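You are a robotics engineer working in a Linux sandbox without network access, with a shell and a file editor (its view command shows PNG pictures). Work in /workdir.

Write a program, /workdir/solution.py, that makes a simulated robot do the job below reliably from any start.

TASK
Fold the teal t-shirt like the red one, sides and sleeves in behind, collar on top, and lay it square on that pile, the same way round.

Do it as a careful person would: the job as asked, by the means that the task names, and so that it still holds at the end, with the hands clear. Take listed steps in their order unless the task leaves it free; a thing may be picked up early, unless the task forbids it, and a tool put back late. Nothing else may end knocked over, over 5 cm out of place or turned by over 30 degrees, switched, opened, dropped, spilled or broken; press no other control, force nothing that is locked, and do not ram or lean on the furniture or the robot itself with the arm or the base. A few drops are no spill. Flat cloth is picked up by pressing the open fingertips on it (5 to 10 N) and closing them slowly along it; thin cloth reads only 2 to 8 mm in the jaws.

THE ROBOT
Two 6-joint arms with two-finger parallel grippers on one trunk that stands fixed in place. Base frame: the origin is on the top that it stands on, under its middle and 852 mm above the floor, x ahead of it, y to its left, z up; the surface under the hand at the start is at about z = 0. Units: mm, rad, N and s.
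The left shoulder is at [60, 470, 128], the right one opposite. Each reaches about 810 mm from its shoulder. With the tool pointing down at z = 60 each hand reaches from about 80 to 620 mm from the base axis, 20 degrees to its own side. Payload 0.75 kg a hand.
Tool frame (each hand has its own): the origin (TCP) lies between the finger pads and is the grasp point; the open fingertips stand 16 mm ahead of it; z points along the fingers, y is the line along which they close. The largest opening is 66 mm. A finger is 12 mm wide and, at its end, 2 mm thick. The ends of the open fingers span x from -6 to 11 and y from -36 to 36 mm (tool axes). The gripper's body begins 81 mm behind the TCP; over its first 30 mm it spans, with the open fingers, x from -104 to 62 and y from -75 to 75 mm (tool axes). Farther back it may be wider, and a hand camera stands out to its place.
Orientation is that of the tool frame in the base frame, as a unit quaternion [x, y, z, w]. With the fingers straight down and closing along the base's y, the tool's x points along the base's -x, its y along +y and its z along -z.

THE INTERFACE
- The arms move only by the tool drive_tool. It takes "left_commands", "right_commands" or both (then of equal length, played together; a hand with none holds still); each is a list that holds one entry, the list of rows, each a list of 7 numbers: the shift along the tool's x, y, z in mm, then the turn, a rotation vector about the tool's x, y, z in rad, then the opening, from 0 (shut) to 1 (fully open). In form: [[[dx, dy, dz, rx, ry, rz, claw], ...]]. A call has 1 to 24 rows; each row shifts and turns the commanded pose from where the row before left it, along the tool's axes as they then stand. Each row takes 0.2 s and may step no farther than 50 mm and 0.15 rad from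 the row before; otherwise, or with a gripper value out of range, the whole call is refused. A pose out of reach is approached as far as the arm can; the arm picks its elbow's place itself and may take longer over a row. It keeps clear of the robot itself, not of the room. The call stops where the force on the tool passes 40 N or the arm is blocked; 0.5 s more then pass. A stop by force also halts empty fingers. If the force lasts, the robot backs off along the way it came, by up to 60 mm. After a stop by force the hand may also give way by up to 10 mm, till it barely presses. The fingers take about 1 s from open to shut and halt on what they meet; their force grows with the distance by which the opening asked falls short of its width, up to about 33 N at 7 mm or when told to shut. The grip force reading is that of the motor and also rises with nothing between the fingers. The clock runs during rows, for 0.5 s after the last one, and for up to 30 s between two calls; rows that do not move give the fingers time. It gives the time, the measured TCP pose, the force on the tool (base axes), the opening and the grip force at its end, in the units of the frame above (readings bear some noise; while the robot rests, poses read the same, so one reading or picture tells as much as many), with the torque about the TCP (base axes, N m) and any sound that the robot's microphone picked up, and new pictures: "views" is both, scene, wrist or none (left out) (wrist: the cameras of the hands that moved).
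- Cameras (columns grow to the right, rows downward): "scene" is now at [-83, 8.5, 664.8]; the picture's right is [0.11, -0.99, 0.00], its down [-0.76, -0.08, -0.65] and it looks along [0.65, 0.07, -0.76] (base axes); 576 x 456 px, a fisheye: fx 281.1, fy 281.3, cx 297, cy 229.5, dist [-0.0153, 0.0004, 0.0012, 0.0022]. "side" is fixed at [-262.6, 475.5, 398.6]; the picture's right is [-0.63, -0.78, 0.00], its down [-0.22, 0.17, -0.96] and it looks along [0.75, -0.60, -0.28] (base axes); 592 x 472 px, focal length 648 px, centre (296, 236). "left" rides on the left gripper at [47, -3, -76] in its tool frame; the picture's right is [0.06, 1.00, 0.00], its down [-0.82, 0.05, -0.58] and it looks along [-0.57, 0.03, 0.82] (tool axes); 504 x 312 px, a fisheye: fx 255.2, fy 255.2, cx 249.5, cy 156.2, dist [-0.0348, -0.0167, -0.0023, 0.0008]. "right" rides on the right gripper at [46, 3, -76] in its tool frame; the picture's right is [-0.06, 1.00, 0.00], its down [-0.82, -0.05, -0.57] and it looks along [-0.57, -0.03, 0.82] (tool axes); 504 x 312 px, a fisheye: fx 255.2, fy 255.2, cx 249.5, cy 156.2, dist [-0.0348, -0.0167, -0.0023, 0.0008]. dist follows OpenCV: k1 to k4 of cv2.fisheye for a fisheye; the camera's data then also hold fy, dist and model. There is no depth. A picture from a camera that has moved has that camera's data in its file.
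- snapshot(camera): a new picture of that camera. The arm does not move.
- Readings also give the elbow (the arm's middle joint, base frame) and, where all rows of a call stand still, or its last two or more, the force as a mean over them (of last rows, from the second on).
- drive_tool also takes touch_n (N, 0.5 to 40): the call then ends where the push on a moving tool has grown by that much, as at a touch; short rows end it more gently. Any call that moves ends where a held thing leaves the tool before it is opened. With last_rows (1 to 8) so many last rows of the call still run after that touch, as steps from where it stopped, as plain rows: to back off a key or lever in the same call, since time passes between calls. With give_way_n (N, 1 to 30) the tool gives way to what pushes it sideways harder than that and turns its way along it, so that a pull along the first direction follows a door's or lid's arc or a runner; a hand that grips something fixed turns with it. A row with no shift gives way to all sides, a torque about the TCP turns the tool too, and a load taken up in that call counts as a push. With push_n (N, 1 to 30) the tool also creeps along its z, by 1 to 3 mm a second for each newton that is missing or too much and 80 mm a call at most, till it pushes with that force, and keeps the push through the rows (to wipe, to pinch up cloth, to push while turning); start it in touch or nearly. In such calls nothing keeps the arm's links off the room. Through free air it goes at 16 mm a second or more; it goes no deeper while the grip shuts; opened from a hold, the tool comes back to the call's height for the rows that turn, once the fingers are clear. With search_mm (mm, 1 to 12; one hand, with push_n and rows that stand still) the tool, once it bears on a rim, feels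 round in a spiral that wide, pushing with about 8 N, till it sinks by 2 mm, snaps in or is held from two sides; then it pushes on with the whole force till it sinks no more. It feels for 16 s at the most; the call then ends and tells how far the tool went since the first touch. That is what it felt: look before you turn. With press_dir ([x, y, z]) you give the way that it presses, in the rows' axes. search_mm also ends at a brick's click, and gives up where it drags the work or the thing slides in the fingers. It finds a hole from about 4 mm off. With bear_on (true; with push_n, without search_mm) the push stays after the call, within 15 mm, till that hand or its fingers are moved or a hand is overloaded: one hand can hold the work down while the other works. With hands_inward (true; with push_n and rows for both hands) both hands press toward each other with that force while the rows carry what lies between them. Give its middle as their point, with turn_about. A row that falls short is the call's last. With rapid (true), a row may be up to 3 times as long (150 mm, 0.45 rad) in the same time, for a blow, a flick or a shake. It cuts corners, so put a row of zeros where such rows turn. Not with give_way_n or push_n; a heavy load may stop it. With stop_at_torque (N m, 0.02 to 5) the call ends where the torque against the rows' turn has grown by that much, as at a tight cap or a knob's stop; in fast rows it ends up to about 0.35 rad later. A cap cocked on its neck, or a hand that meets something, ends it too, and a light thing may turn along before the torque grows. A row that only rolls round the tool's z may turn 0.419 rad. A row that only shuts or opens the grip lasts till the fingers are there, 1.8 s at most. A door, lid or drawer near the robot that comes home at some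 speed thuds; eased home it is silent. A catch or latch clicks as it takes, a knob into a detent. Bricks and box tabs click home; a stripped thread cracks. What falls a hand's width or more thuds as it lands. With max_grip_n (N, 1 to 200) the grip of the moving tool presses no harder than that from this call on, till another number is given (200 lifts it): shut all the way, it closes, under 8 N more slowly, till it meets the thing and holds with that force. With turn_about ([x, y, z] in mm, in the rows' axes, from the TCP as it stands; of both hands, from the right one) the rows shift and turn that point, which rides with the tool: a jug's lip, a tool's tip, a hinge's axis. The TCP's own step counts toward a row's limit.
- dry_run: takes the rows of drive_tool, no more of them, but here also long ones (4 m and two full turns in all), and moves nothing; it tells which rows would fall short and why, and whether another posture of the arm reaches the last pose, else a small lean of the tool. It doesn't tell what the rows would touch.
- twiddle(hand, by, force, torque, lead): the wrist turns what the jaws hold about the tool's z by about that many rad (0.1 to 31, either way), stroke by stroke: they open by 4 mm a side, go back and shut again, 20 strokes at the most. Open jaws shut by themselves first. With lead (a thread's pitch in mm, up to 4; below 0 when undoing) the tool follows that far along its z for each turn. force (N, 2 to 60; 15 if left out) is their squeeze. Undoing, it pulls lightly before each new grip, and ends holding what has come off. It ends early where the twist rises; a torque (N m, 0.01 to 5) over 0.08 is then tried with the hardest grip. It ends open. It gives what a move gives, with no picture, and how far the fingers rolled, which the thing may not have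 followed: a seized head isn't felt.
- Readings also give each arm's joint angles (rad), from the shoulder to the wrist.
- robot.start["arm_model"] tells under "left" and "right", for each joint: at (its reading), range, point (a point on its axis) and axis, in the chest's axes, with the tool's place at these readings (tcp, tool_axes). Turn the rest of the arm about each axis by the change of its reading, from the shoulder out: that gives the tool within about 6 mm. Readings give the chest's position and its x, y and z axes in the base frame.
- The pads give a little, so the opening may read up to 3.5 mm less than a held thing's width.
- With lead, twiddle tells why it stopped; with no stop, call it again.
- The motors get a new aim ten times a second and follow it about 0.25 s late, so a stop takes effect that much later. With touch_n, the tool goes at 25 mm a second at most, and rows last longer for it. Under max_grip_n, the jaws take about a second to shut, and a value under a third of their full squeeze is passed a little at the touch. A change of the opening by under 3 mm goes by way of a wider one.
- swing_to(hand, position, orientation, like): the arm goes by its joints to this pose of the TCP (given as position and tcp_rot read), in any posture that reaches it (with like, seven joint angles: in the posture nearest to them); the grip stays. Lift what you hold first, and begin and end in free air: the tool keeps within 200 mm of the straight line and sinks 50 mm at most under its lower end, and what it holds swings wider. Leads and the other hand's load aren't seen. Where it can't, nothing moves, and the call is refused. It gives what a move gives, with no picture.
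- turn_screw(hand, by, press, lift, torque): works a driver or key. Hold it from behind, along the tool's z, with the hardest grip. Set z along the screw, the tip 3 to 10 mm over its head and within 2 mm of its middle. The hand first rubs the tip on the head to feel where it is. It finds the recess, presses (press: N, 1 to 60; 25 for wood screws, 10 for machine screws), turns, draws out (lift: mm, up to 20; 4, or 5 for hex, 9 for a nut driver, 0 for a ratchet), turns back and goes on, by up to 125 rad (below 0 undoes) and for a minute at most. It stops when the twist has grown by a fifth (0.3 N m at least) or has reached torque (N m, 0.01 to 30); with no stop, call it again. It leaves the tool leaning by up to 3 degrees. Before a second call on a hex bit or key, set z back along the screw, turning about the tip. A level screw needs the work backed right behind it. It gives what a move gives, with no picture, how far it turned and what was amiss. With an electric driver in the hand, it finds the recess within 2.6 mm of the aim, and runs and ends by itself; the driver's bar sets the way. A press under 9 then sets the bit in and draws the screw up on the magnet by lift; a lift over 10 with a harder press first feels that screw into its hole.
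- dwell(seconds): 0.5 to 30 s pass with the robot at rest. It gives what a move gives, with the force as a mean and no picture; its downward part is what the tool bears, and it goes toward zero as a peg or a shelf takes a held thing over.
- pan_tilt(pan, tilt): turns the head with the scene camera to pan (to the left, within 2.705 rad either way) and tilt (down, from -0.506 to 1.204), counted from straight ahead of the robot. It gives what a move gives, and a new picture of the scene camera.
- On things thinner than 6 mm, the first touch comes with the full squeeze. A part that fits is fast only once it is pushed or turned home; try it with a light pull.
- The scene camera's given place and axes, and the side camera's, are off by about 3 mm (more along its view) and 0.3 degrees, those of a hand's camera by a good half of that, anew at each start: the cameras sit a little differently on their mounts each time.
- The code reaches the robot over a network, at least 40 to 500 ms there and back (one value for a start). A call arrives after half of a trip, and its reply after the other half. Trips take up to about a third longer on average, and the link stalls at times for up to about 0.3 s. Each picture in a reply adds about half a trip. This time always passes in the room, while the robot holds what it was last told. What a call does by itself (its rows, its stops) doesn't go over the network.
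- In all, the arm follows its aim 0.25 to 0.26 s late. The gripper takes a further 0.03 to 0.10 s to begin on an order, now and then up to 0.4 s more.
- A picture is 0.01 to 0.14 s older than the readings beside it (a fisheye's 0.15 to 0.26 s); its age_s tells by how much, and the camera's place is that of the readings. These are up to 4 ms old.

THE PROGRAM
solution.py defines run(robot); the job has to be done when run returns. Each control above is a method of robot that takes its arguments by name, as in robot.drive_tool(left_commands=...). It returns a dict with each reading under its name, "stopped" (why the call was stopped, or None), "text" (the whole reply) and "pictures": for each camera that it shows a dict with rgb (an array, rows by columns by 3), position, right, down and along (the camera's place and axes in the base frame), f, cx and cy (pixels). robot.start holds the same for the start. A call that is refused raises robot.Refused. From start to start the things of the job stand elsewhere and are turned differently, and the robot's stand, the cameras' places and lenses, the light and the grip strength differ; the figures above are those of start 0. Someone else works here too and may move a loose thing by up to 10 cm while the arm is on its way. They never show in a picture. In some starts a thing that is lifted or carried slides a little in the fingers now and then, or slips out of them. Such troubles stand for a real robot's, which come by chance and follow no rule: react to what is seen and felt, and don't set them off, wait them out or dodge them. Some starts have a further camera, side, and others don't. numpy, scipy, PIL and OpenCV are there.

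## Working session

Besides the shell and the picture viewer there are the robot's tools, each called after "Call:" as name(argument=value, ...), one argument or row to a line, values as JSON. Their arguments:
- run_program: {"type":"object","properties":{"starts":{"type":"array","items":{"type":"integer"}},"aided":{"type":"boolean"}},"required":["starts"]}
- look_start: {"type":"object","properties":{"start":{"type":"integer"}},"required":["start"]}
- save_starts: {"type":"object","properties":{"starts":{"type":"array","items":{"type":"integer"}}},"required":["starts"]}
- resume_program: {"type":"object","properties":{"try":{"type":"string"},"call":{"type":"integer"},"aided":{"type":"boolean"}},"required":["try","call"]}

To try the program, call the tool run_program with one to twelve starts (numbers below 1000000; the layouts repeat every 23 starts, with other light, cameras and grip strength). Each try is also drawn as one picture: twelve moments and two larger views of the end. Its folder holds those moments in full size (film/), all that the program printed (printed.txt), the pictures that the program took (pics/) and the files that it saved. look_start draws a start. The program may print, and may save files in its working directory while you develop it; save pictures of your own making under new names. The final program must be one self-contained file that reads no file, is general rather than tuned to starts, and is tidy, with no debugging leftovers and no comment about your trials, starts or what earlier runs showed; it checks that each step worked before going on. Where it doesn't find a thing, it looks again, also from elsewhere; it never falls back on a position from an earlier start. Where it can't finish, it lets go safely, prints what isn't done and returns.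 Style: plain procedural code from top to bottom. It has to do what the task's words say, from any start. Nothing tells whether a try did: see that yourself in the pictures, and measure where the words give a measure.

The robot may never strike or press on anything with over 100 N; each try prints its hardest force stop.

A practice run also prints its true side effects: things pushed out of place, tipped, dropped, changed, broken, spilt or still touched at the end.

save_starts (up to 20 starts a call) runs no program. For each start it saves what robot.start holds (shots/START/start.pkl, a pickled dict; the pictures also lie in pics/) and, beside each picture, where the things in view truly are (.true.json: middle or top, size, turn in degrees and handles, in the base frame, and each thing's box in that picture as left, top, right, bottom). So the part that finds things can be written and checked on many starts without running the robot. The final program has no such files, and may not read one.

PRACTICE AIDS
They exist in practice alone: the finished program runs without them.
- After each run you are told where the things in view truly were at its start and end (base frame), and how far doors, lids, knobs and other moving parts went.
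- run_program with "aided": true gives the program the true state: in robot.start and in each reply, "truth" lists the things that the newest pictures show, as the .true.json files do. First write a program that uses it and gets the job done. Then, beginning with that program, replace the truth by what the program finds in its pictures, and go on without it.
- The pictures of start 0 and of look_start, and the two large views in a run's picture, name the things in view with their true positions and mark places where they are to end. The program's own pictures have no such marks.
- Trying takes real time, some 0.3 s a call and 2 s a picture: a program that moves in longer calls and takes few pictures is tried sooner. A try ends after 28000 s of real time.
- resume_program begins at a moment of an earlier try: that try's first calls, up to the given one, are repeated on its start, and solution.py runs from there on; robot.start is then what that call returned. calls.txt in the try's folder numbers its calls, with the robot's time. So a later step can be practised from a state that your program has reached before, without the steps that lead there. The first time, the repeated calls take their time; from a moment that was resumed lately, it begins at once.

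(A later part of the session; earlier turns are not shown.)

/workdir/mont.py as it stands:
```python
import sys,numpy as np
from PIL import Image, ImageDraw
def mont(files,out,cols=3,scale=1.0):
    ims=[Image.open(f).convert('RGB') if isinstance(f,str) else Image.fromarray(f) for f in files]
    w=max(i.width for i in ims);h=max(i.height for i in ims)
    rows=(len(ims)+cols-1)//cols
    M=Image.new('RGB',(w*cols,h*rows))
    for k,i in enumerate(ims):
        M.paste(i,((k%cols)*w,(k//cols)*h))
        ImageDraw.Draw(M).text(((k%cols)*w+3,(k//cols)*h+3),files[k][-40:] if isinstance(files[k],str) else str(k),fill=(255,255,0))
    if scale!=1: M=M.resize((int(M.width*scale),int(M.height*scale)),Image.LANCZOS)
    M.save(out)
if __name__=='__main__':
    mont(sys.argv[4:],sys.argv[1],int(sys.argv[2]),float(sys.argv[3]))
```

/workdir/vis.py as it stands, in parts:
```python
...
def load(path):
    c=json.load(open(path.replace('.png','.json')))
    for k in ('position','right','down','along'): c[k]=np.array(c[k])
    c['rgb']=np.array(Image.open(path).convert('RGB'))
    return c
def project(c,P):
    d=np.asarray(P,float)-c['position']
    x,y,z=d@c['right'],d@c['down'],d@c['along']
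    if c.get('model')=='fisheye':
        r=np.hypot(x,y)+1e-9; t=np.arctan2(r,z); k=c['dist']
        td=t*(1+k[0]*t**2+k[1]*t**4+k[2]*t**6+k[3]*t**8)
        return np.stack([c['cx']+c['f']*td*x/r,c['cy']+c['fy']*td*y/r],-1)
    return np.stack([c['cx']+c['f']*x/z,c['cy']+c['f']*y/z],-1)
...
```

View /workdir/o.png

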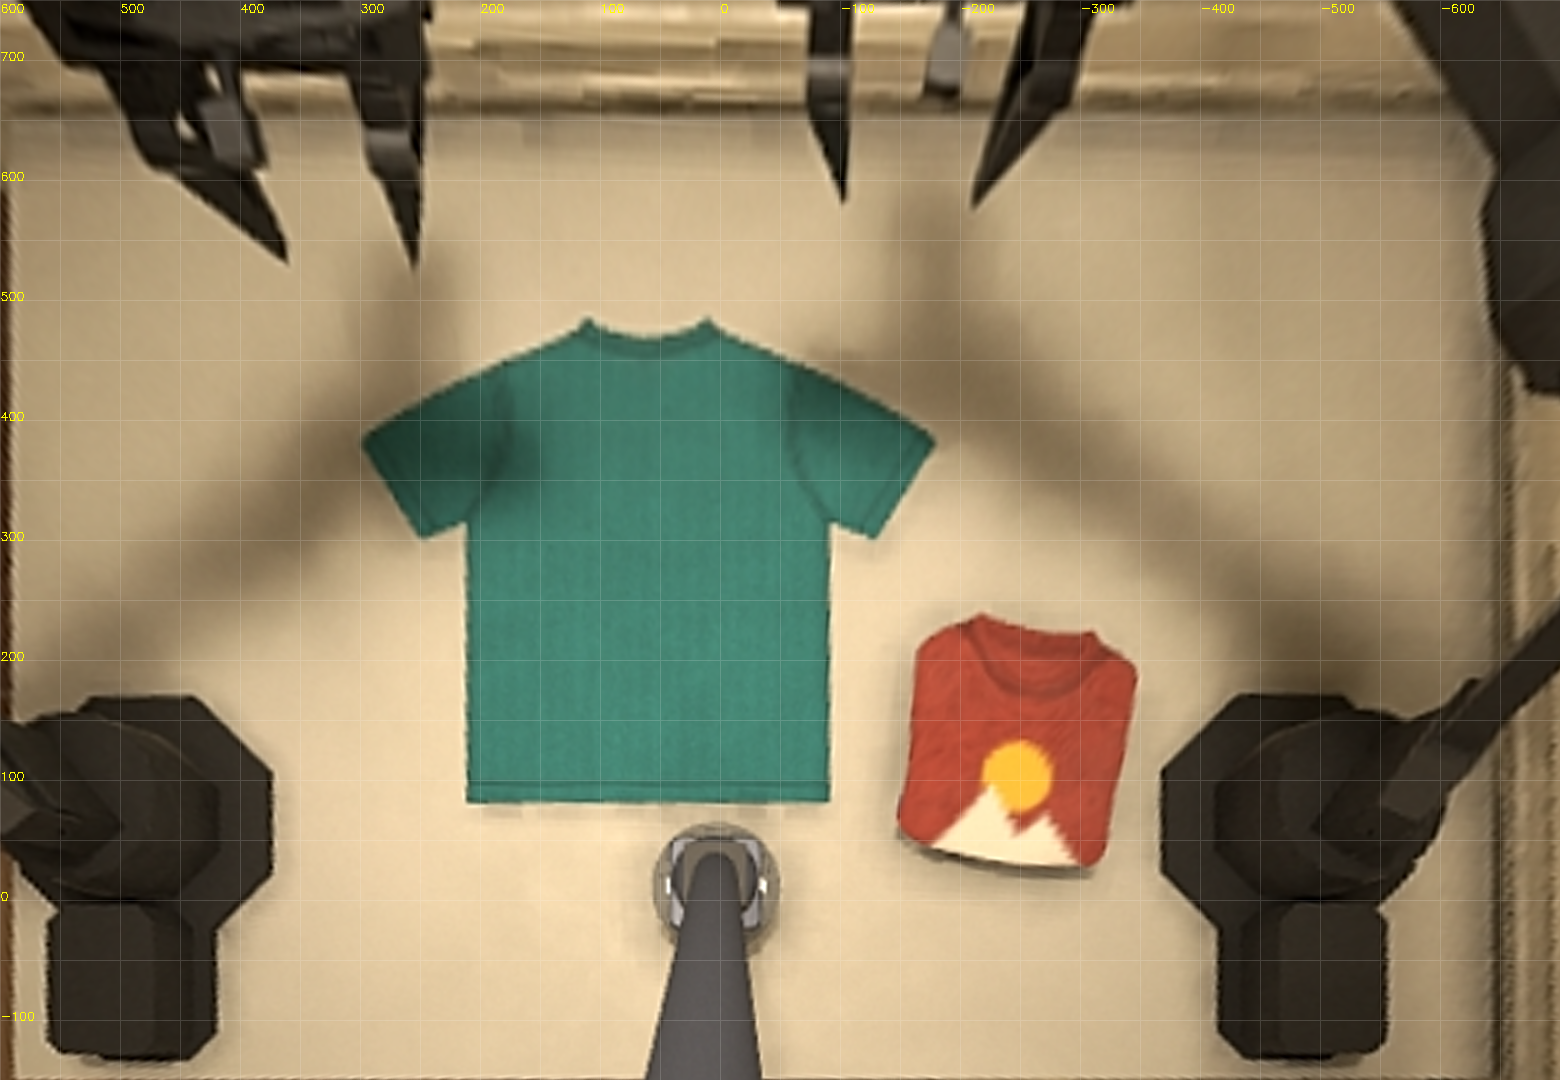

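View /workdir/m1.png

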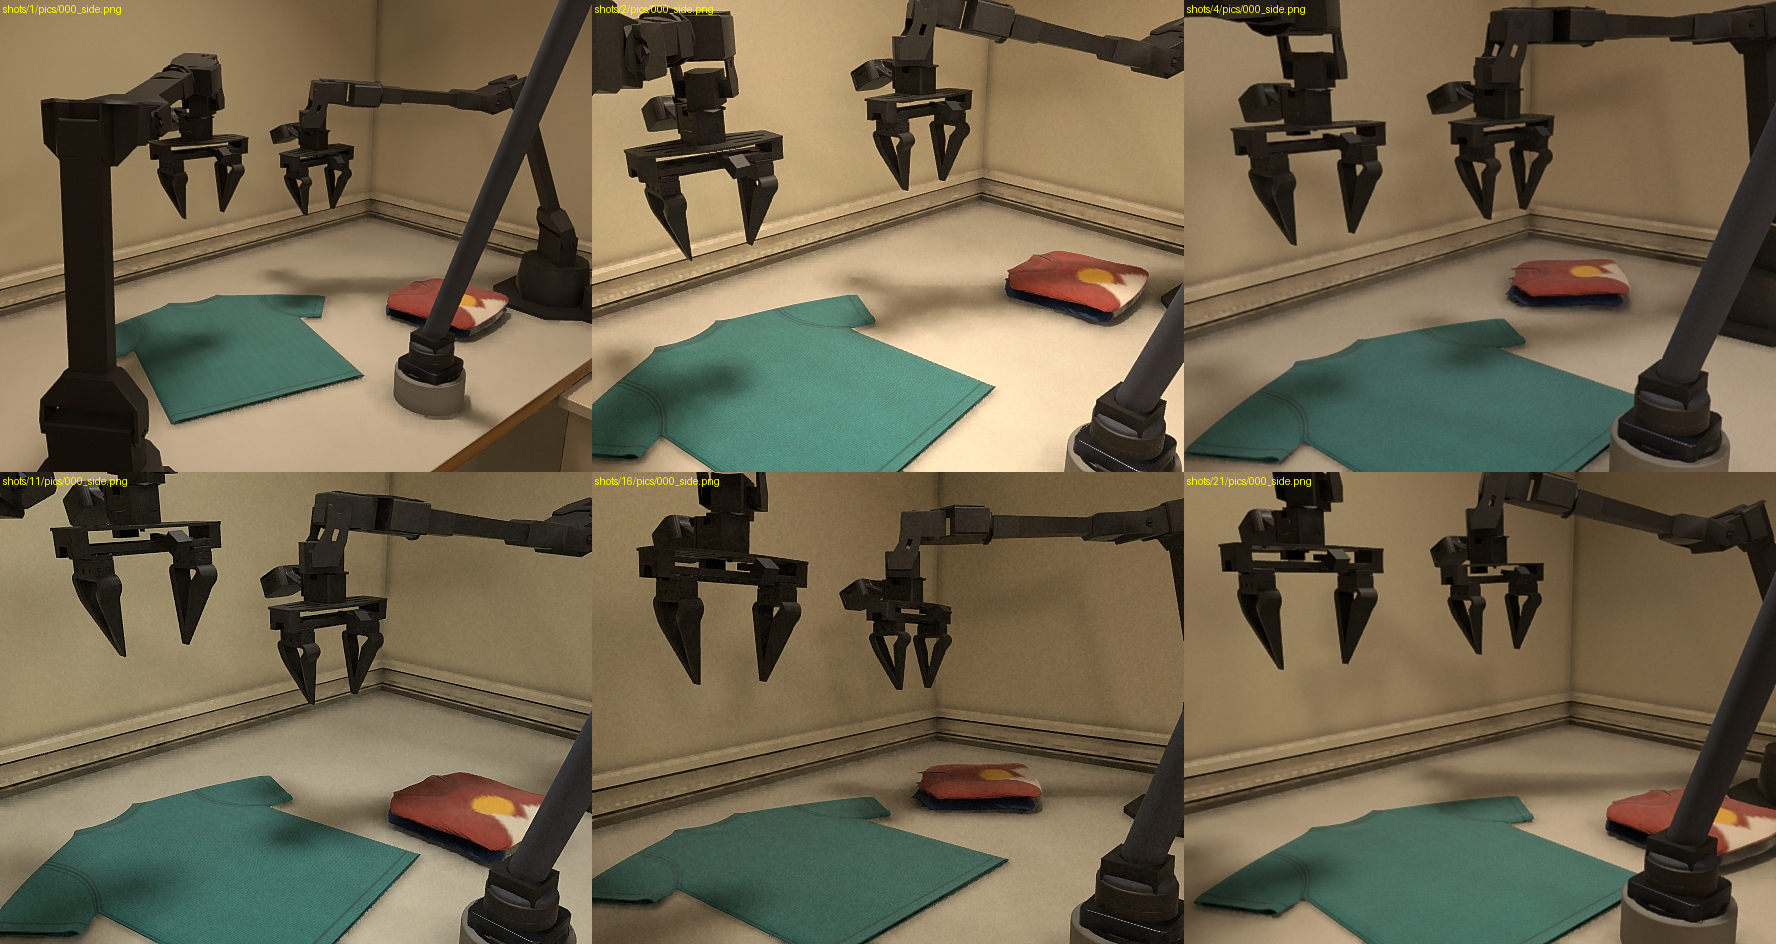

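```bash
cd /workdir; cat > lib0.py <<'E'
import numpy as np, time
from scipy.spatial.transform import Rotation as Rot, Slerp
CMD={}
LAST={}
def down(yaw,lean=(0,0)):
    R=Rot.from_euler('z',yaw)*Rot.from_quat([0,1,0,0])
    return Rot.from_rotvec([lean[1],-lean[0],0])*R
def init(robot):
    s=robot.start
    LAST.update(s)
    for h in ('left','right'):
        CMD[h]=[np.array(s[h+'_position'],float),Rot.from_quat(s[h+'_tcp_rot']),1.0 if s[h+'_width']>30 else 0.0]
def log(tag,r,hands):
    for h in hands:
        p=np.array(r[h+'_position']);R=Rot.from_quat(r[h+'_tcp_rot'])
        print(f"{r['clock']:.1f} {tag} {h} cmd",CMD[h][0].round(0),'err',(p-CMD[h][0]).round(1),'rot',np.degrees((R*CMD[h][1].inv()).as_rotvec()).round(1),'F',r[h+'_contact_force'],'w',r[h+'_width'],r[h+'_grip_force'],r['stopped'] or '')
def play(robot,paths,tag='',**kw):
    n=len(next(iter(paths.values())))
    for i in range(0,n,24):
        a=dict(kw)
        if i+24<n: a.pop('views',None)
        for h,path in paths.items():
            rows=[]
            for p,R,c in path[i:i+24]:
                p0,R0,_=CMD[h]
                rows.append([float(v) for v in [*R0.inv().apply(p-p0),*(R0.inv()*R).as_rotvec(),c]])
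                CMD[h]=[np.array(p,float),R,c]
            a[h+'_commands']=[rows]
        r=robot.drive_tool(**a)
        LAST.update(r)
        log(tag,r,paths)
    return r
def move(robot,goals,tag='',step=40,n=1,**kw):
    G={}
    for h,(p,R,c) in goals.items():
        p0,R0,c0=CMD[h]
        G[h]=(p0 if p is None else np.array(p,float),R0 if R is None else R,c0 if c is None else c)
        n=max(n,int(np.ceil(np.linalg.norm(G[h][0]-p0)/step)),int(np.ceil((R0.inv()*G[h][1]).magnitude()/0.14)))
    paths={}
    for h,(p,R,c) in G.items():
        p0,R0,c0=CMD[h]; w=(R0.inv()*R).as_rotvec()
        paths[h]=[(p0+(p-p0)*t,R0*Rot.from_rotvec(w*t),min(1,max(0,c0+(c-c0)*t))) for t in np.arange(1,n+1)/n]
    return play(robot,paths,tag,**kw)
def shirt_truth(r):
    T=[x for x in r['truth'] if 'teal' in x['name']][0] if isinstance(r['truth'],list) else [x for x in r['truth']['things'] if 'teal' in x['name']][0]
    return T
E
cat > e1.py <<'E'
def run(robot):
    init(robot)
    print(robot.start['truth'])
    T=shirt_truth(robot.start)
    c=np.array(T['own_corners'])[:,:2];o=(c[0]+c[1])/2;u=np.array(T['neck'])[:2]-o;u/=np.linalg.norm(u);v=np.array([-u[1],u[0]]);a=np.arctan2(u[1],u[0])
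    P=lambda s,t,z:np.array([*(o+s*u+t*v),z])
    t0=time.time()
    move(robot,{'left':(P(290,185,60),down(a),1),'right':([300,-300,200],down(0),1)},'above')
    for i in range(2): move(robot,{'left':(None,None,None)},'zero')
    r=move(robot,{'left':(P(290,185,35),None,None)},'low',views='both')
    r=move(robot,{'left':(None,None,None)},'push',n=6,push_n=6)
    print(r['text'])
    r=move(robot,{'left':(None,None,0)},'shut',n=10,push_n=6,views='both')
    print(r['text'])
    robot.snapshot(camera='side')
    r=move(robot,{'left':(P(290,150,100),None,None)},'lift',step=20,views='both')
    print(r['text'])
    robot.snapshot(camera='side')
    r=move(robot,{'left':(P(290,90,120),None,None)},'lift',step=20)
    robot.snapshot(camera='side')
    r=move(robot,{'left':(P(290,30,95),None,None)},'over',step=20)
    r=move(robot,{'left':(P(290,-5,45),None,None)},'over',step=20,views='both')
    robot.snapshot(camera='side')
    r=move(robot,{'left':(None,None,0.7)},'open',n=5)
    r=move(robot,{'left':(P(290,-5,150),None,None)},'up')
    r=move(robot,{'left':([300,300,200],None,None)},'away',views='scene')
    print(r['truth'])
    robot.snapshot(camera='side')
    print(time.time()-t0)
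E
cat lib0.py e1.py > solution.py
```

```text
(no output)
```

Call:
run_program(
  starts=[0],
  aided=true,
)

```text
start 0: the program ran to its end; ended at 29 s after 18 calls; force stops 0; side effects: none; picture: runs/003_start0/film.png
truly, at the start (base frame, mm): teal t-shirt middle [343.0, 68.0, 2.0], its own corners (two of the hem, then the upper outer ends) [[157.0, -106.0, 2.0], [122.0, 193.0, 3.0], [416.0, 308.0, 3.0], [470.0, -149.0, 3.0]], the middle of its top edge [522.0, 89.0, 2.0], 100% lying open; folded red t-shirt middle [209.0, -267.0, 30.0], turned -91.0 degrees; folded blue t-shirt middle [215.0, -274.0, 10.0], turned -93.0 degrees
truly, at the end (base frame, mm): teal t-shirt middle [355.0, 65.0, 5.0], its own corners (two of the hem, then the upper outer ends) [[176.0, -92.0, 2.0], [170.0, 202.0, 2.0], [434.0, 118.0, 19.0], [489.0, -113.0, 2.0]], the middle of its top edge [524.0, 128.0, 2.0], 79% lying open; folded red t-shirt middle [209.0, -267.0, 30.0], turned -91.0 degrees; folded blue t-shirt middle [215.0, -274.0, 10.0], turned -93.0 degrees
-0.201, 0.0, 1.89, 0.01, 1.461, 0.606]
right_elbow: [58.9, -470.9, 433.9]
left joints allow a turn about the tool's z of: [3.665, -2.269]
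chest position: [-0.1, -0.1, 128.1]
chest axes: [[1.0, 0.0, 0.0002], [0.0, 1.0, 0.0001], [-0.0002, -0.0001, 1.0]]
head pan, tilt: [0.11, 0.864]
12.4 lift left cmd [410. 227. 100.] err [ -3.2   0.9 -37. ] rot [0.5 1.3 0.1] F [-4.2, 3.5, -7.1] w 3.3 31.0 
clock: 12.4
left_position: [406.6, 227.6, 63.0]
left_tcp_rot: [-0.06, 0.998, 0.005, -0.011]
left_contact_force: [-4.2, 3.5, -7.1]
left_ft_torque: [-0.28, -0.3, 0.03]
left_width: 3.3
left_grip_force: 31.0
left_joint angles: [0.607, 0.34, 0.0, 1.672, 0.007, 1.152, 0.724]
left_elbow: [188.1, 381.2, 390.8]
right_position: [300.7, -300.3, 198.3]
right_tcp_rot: [0.0, 1.0, 0.002, -0.006]
right_contact_force: [5.7, 5.9, 1.1]
right_ft_torque: [-0.13, 0.13, -0.05]
right_width: 66.0
right_grip_force: 0.0
right_joint angles: [0.607, -0.201, 0.0, 1.892, 0.01, 1.461, 0.606]
right_elbow: [58.9, -470.9, 433.9]
left joints allow a turn about the tool's z of: [3.665, -2.269]
chest position: [-0.1, -0.1, 128.1]
chest axes: [[1.0, 0.0, 0.0], [0.0, 1.0, 0.0], [0.0, 0.0, 1.0]]
head pan, tilt: [0.11, 0.864]
14.0 lift left cmd [417. 167. 120.] err [ -1.1   1.  -25. ] rot [-0.4  0.1  0.1] F [-12.9, 12.0, -2.9] w 3.3 32.1 
15.6 over left cmd [424. 108.  95.] err [ -1.1   1.  -24.9] rot [-0.1  0.2  0.1] F [-14.9, 14.3, -2.5] w 3.3 31.4 
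17.1 over left cmd [428.  73.  45.] err [  0.1   2.9 -21.6] rot [0.1 0.2 0.1] F [-12.3, 15.9, 3.8] w 3.3 31.3 
25.0 open left cmd [428.  73.  45.] err [  0.5  -1.1 -22.5] rot [-0.2 -0.4 -0.1] F [-8.5, 9.5, 2.5] w 46.6 0.0 
26.3 up left cmd [428.  73. 150.] err [ -1.3   1.1 -46.7] rot [ 1.5  1.4 -0.1] F [-2.8, 2.0, -7.4] w 46.6 0.0 
28.3 away left cmd [300. 300. 200.] err [  2.6  -3.5 -29.7] rot [ 0.1  0.1 -0.1] F [9.9, -8.3, 0.3] w 46.6 0.1 
[{'name': 'teal t-shirt', 'centre': [355.0, 65.0, 5.0], 'corners': [[170.0, 202.0, 2.0], [176.0, -92.0, 2.0], [481.0, -122.0, 2.0], [529.0, 179.0, 2.0]], 'top_z': 34.0, 'own_corners': [[176.0, -92.0, 2.0], [170.0, 202.0, 2.0], [434.0, 118.0, 19.0], [489.0, -113.0, 2.0]], 'lies_open': 0.79, 'neck': [524.0, 128.0, 2.0]}, {'name': 'folded red t-shirt', 'centre': [209.0, -267.0, 30.0], 'size': [180.0, 199.0, 20.0], 'yaw': -91.0, 'tilt': 0, 'foot_top_z': [20.0, 41.0]}, {'name': 'folded blue t-shirt', 'centre': [215.0, -274.0, 10.0], 'size': [180.0, 199.0, 20.0], 'yaw': -93.0, 'tilt': 0, 'foot_top_z': [-2.0, 22.0]}]
89.27615523338318
```

```bash
cd /workdir/runs/003_start0; ls . pics film; cat calls.txt | cut -c1-250; head -70 printed.txt | cut -c1-250
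```

```text
.:
calls.txt
film
film.png
pics
printed.txt
solution.py

film:
00_0s.png
01_4s.png
02_4s.png
03_11s.png
04_12s.png
05_12s.png
06_17s.png
07_17s.png
08_25s.png
09_28s.png
10_28s.png
11_29s.png

pics:
000_left.json
000_left.png
000_right.json
000_right.png
000_scene.json
000_scene.png
000_side.json
000_side.png
004_left.json
004_left.png
004_scene.json
004_scene.png
006_left.json
006_left.png
006_scene.json
006_scene.png
007_side.json
007_side.png
008_left.json
008_left.png
008_scene.json
008_scene.png
009_side.json
009_side.png
011_side.json
011_side.png
013_left.json
013_left.png
013_scene.json
013_scene.png
014_side.json
014_side.png
018_scene.json
018_scene.png
019_side.json
019_side.png
1 2.0 s drive_tool
2 2.8 s drive_tool
3 3.6 s drive_tool
4 4.4 s drive_tool
5 6.3 s drive_tool
6 10.8 s drive_tool
7 11.0 s snapshot
8 12.4 s drive_tool
9 12.6 s snapshot
10 14.0 s drive_tool
11 14.2 s snapshot
12 15.6 s drive_tool
13 17.1 s drive_tool
14 17.3 s snapshot
15 25.0 s drive_tool
16 26.3 s drive_tool
17 28.3 s drive_tool
18 28.5 s snapshot
[{'name': 'teal t-shirt', 'centre': [343.0, 68.0, 2.0], 'corners': [[416.0, 308.0, 3.0], [122.0, 193.0, 3.0], [157.0, -106.0, 2.0], [470.0, -149.0, 3.0]], 'top_z': 8.0, 'own_corners': [[157.0, -106.0, 2.0], [122.0, 193.0, 3.0], [416.0, 308.0, 3.0], [
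2.0 above left cmd [406. 261.  60.] err [-0.1 -2.2  6.8] rot [-0.4 -0.3 -0. ] F [3.0, -1.8, 5.5] w 66.0 0.1 
2.0 above right cmd [ 300. -300.  200.] err [ 1.5  1.6 -1.3] rot [0.1 0.8 0.1] F [8.5, 7.5, 4.9] w 66.0 0.1 
2.8 zero left cmd [406. 261.  60.] err [ 0.7 -1.1  4.1] rot [-0.6 -0.4 -0. ] F [2.5, -3.4, 5.2] w 66.0 0.1 
3.6 zero left cmd [406. 261.  60.] err [ 0.6 -1.   3.9] rot [-0.6 -0.4 -0. ] F [2.5, -2.2, 5.5] w 66.0 0.0 
4.4 low left cmd [406. 261.  35.] err [ 1.2 -1.4  5.9] rot [-0.7 -0.5  0.1] F [3.2, -0.9, 5.7] w 66.0 0.2 
6.3 push left cmd [406. 261.  35.] err [  1.2  -1.4 -13.3] rot [-0.7 -0.5  0.1] F [2.3, -0.2, 5.4] w 66.0 0.1 
clock: 6.3
left_position: [406.8, 260.1, 21.7]
left_tcp_rot: [-0.06, 0.998, -0.006, 0.004]
left_contact_force: [2.3, -0.2, 5.4]
left_mean force: [2.65, -1.32, 5.83]
left_ft_torque: [0.27, 0.34, -0.05]
left_width: 66.0
left_grip_force: 0.1
left_joint angles: [0.541, 0.337, 0.0, 1.836, 0.007, 0.956, 0.656]
left_elbow: [192.8, 390.0, 391.1]
right_position: [300.9, -300.0, 198.3]
right_tcp_rot: [0.0, 1.0, 0.001, -0.007]
right_contact_force: [8.0, 6.6, 2.5]
right_mean force: [8.55, 6.9, 3.08]
right_ft_torque: [-0.18, 0.27, 0.0]
right_width: 66.0
right_grip_force: 0.0
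right_joint angles: [0.607, -0.199, 0.0, 1.89, 0.01, 1.463, 0.606]
right_elbow: [58.9, -470.1, 434.0]
left joints allow a turn about the tool's z of: [3.665, -2.269]
chest position: [-0.1, -0.1, 128.1]
chest axes: [[1.0, 0.0, 0.0], [0.0, 1.0, 0.0], [0.0, 0.0, 1.0]]
head pan, tilt: [0.11, 0.864]
10.8 shut left cmd [406. 261.  35.] err [  2.2  -4.6 -16.2] rot [-1.2 -1.1  0.1] F [-2.3, 0.8, 10.7] w 3.4 31.9 
clock: 10.8
left_position: [407.8, 256.9, 18.8]
left_tcp_rot: [-0.06, 0.998, -0.011, 0.009]
left_contact_force: [-2.3, 0.8, 10.7]
left_mean force: [-3.06, 0.8, 10.53]
left_ft_torque: [-0.15, -0.1, 0.02]
left_width: 3.4
left_grip_force: 31.9
left_joint angles: [0.546, 0.342, 0.0, 1.84, 0.009, 0.932, 0.66]
left_elbow: [193.9, 389.0, 390.9]
right_position: [300.7, -300.2, 198.2]
right_tcp_rot: [0.0, 1.0, 0.002, -0.007]
right_contact_force: [7.7, 5.3, 1.9]
right_mean force: [7.31, 5.95, 1.87]
right_ft_torque: [-0.16, 0.17, -0.04]
right_width: 66.0
right_grip_force: 0.1
right_joint angles: [0.607, -0.201, 0.0, 1.89, 0.01, 1.461, 0.606]
right_elbow: [58.9, -470.9, 433.9]
left joints allow a turn about the tool's z of: [3.665, -2.269]
chest position: [-0.1, -0.1, 128.1]
chest axes: [[1.0, 0.0, 0.0002], [0.0, 1.0, 0.0001], [-0.0002, -0.0001, 1.0]]
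head pan, tilt: [0.11, 0.864]
12.4 lift left cmd [410. 227. 100.] err [ -3.2   0.9 -37. ] rot [0.5 1.3 0.1] F [-4.2, 3.5, -7.1] w 3.3 31.0 
clock: 12.4
left_position: [406.6, 227.6, 63.0]
left_tcp_rot: [-0.06, 0.998, 0.005, -0.011]
left_contact_force: [-4.2, 3.5, -7.1]
left_ft_torque: [-0.28, -0.3, 0.03]
left_width: 3.3
left_grip_force: 31.0
left_joint angles: [0.607, 0.34, 0.0, 1.672, 0.007, 1.152, 0.724]
left_elbow: [188.1, 381.2, 390.8]
right_position: [300.7, -300.3, 198.3]
right_tcp_rot: [0.0, 1.0, 0.002, -0.006]
right_contact_force: [5.7, 5.9, 1.1]
right_ft_torque: [-0.13, 0.13, -0.05]
right_width: 66.0
right_grip_force: 0.0
```

View /workdir/runs/003_start0/film.png

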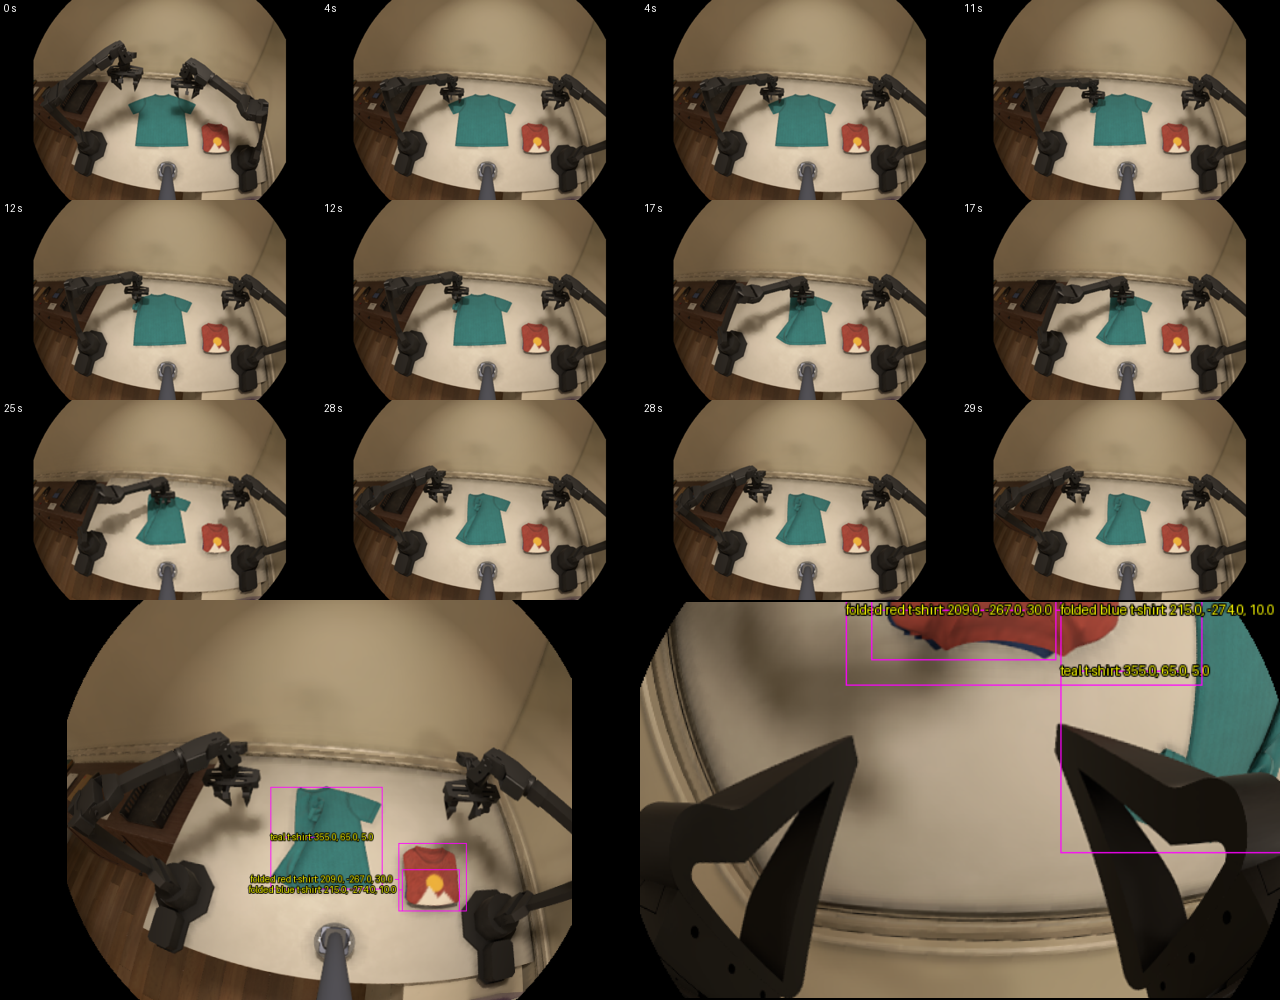

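```bash
cd /workdir; python3 mont.py m1.png 3 1.1 runs/003_start0/pics/{007,009,011,014,019}_side.png runs/003_start0/pics/{004,006,008,013}_left.png
```

```text
(no output)
```

View /workdir/m1.png

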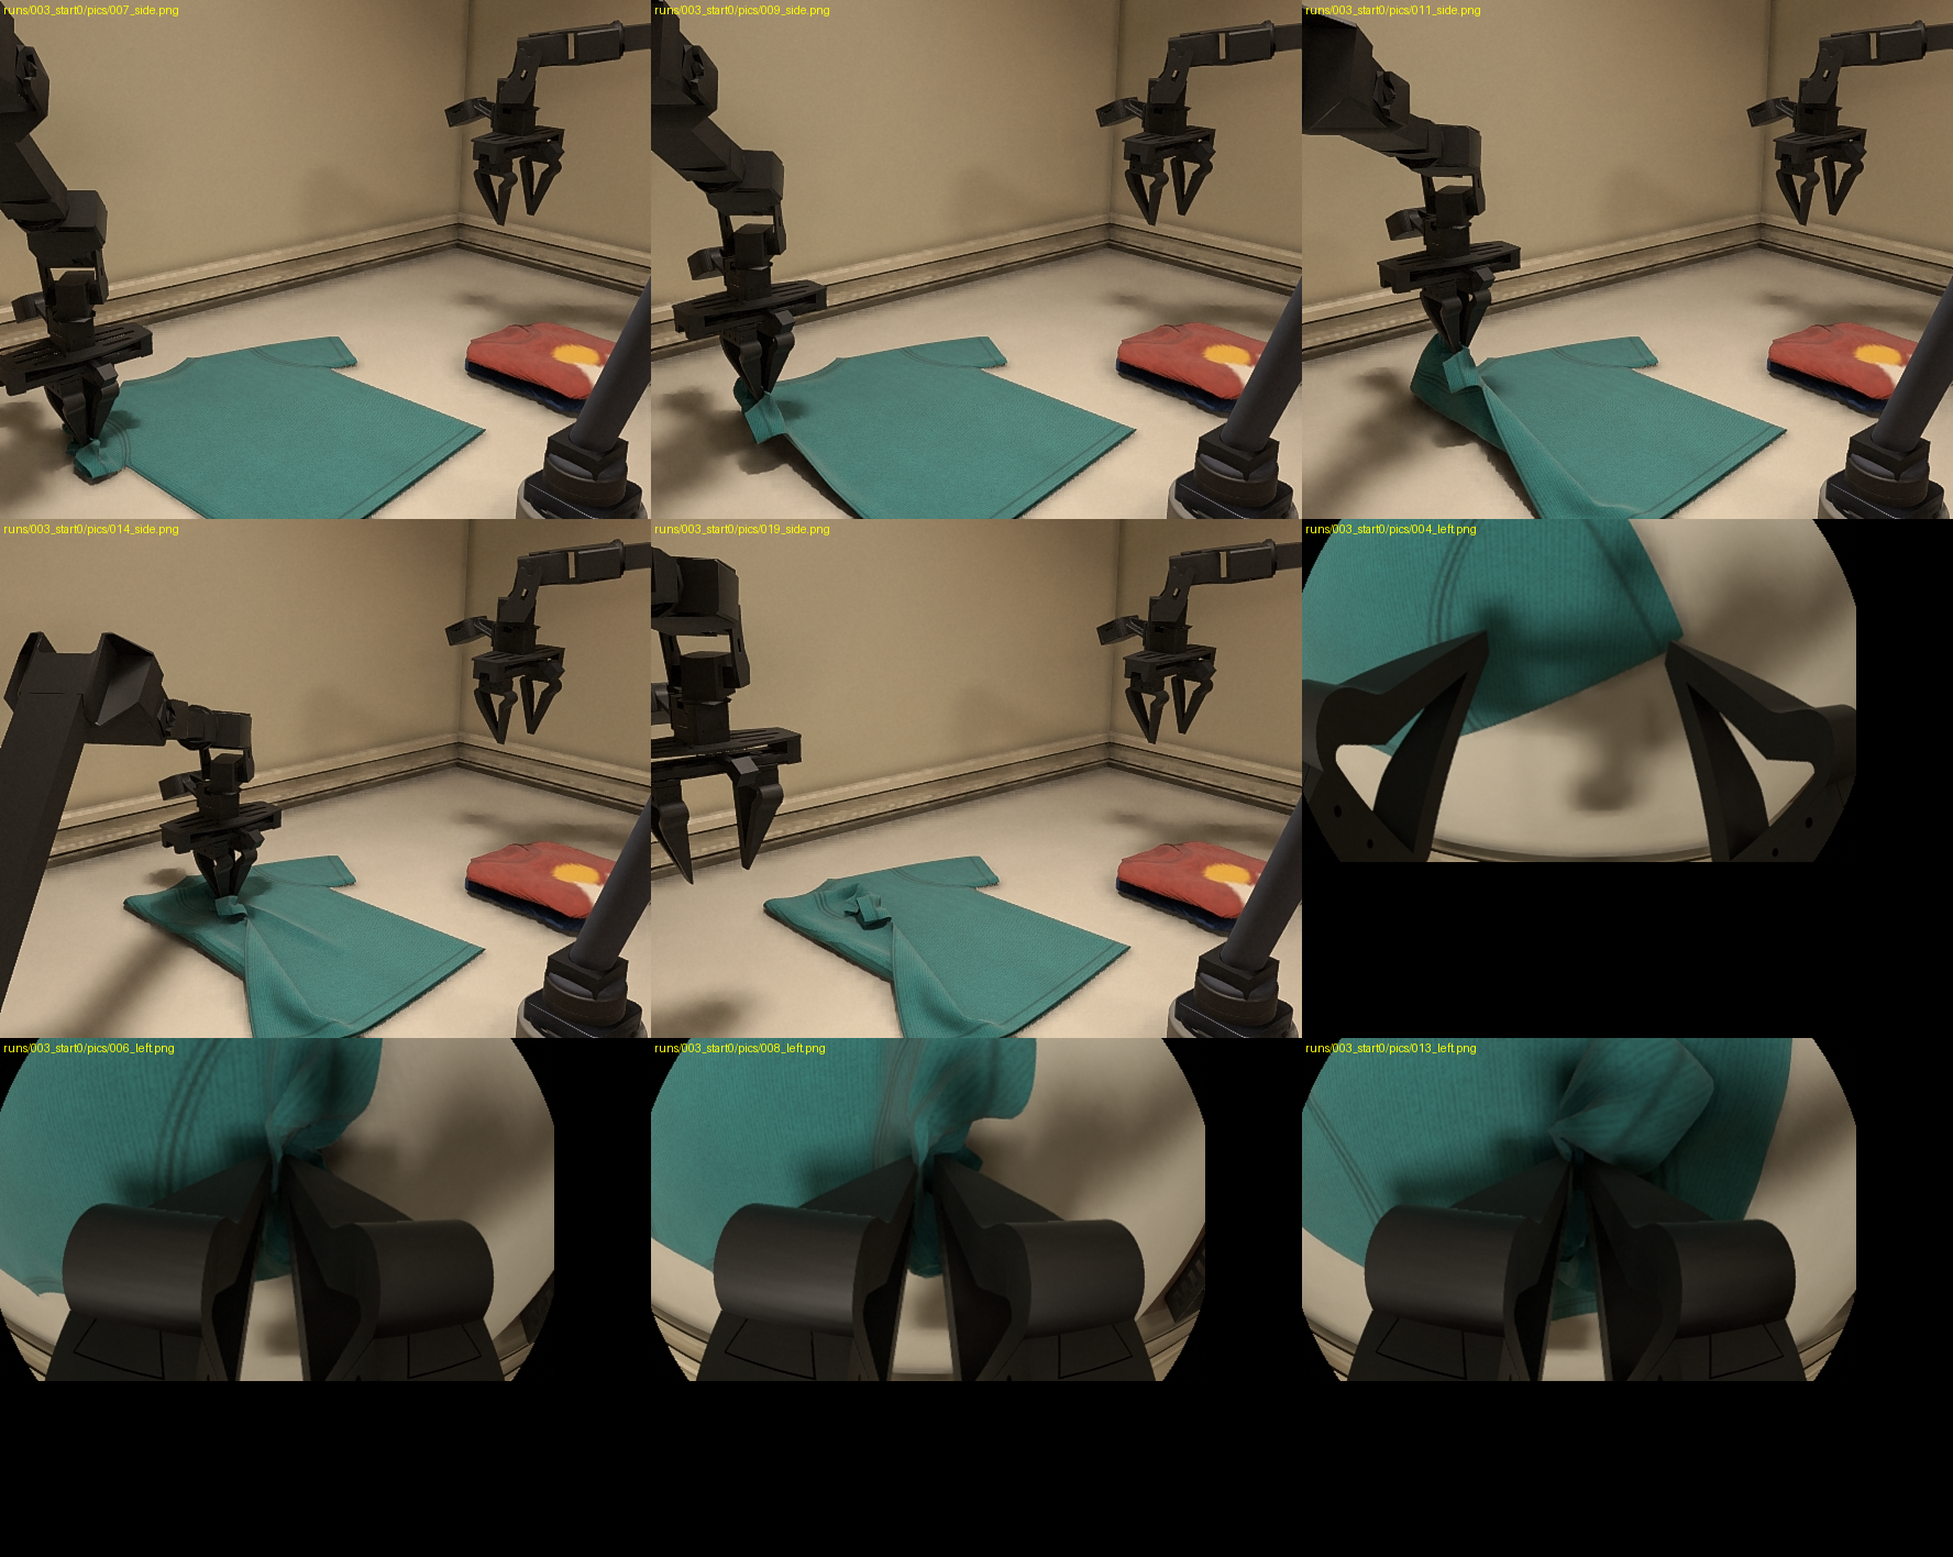

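```bash
cd /workdir; cat > cal.py <<'E'
from vis import *
from scipy.optimize import least_squares
from scipy.spatial.transform import Rotation as Rot
acc=[]
for i in range(23):
    c=load(f'shots/{i}/pics/000_scene.png')
    T=json.load(open(f'shots/{i}/pics/000_scene.true.json'))['things'][0]
    k=np.array(T['own_corners'])[:,:2];o=(k[0]+k[1])/2;u=np.array(T['neck'])[:2]-o;u/=np.linalg.norm(u);v=np.array([-u[1],u[0]])
    S,Tt=np.meshgrid(np.arange(450,-50,-1.),np.arange(280,-280,-1.),indexing='ij')
    P=o+S[...,None]*u+Tt[...,None]*v
    uv=project(c,np.dstack([P,np.full_like(S,4)])).astype(np.float32)
    im=cv2.remap(c['rgb'],uv[...,0],uv[...,1],cv2.INTER_LINEAR).astype(float)
    m=((im[...,1]-im[...,0])/(im[...,1]+im[...,0]+20))>0.08
    row=m[450-100]; col=m[:,280]
    print(i,'t',Tt[0][row].min(),Tt[0][row].max(),'s',S[:,0][col].min(),S[:,0][col].max())
    acc.append(im)
a=np.median(acc,0).astype(np.uint8)
a=cv2.resize(a,None,fx=2,fy=2)
for g in range(-300,500,50):
    cv2.line(a,(0,(450-g)*2),(2000,(450-g)*2),(255,255,255));cv2.line(a,((280-g)*2,0),((280-g)*2,2000),(255,255,255))
Image.fromarray(a).save('o.png')
E
python3 cal.py
```

```text
0 t -148.0 151.0 s 5.0 390.0
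1 t -144.0 154.0 s 6.0 385.0
2 t -142.0 156.0 s 2.0 385.0
3 t -147.0 153.0 s 4.0 389.0
4 t -143.0 152.0 s 2.0 382.0
5 t -152.0 143.0 s 3.0 380.0
6 t -149.0 145.0 s 3.0 382.0
7 t -148.0 149.0 s 1.0 382.0
8 t -150.0 148.0 s -1.0 381.0
9 t -148.0 148.0 s 1.0 380.0
10 t -147.0 150.0 s 1.0 383.0
11 t -147.0 152.0 s -1.0 383.0
12 t -146.0 151.0 s -4.0 376.0
13 t -147.0 150.0 s 2.0 383.0
14 t -145.0 152.0 s 2.0 383.0
15 t -141.0 157.0 s -2.0 379.0
16 t -149.0 148.0 s 1.0 380.0
17 t -145.0 153.0 s 2.0 384.0
18 t -144.0 153.0 s 5.0 386.0
19 t -145.0 155.0 s 2.0 385.0
20 t -147.0 152.0 s 3.0 386.0
21 t -145.0 153.0 s 6.0 389.0
22 t -149.0 148.0 s 7.0 386.0
```

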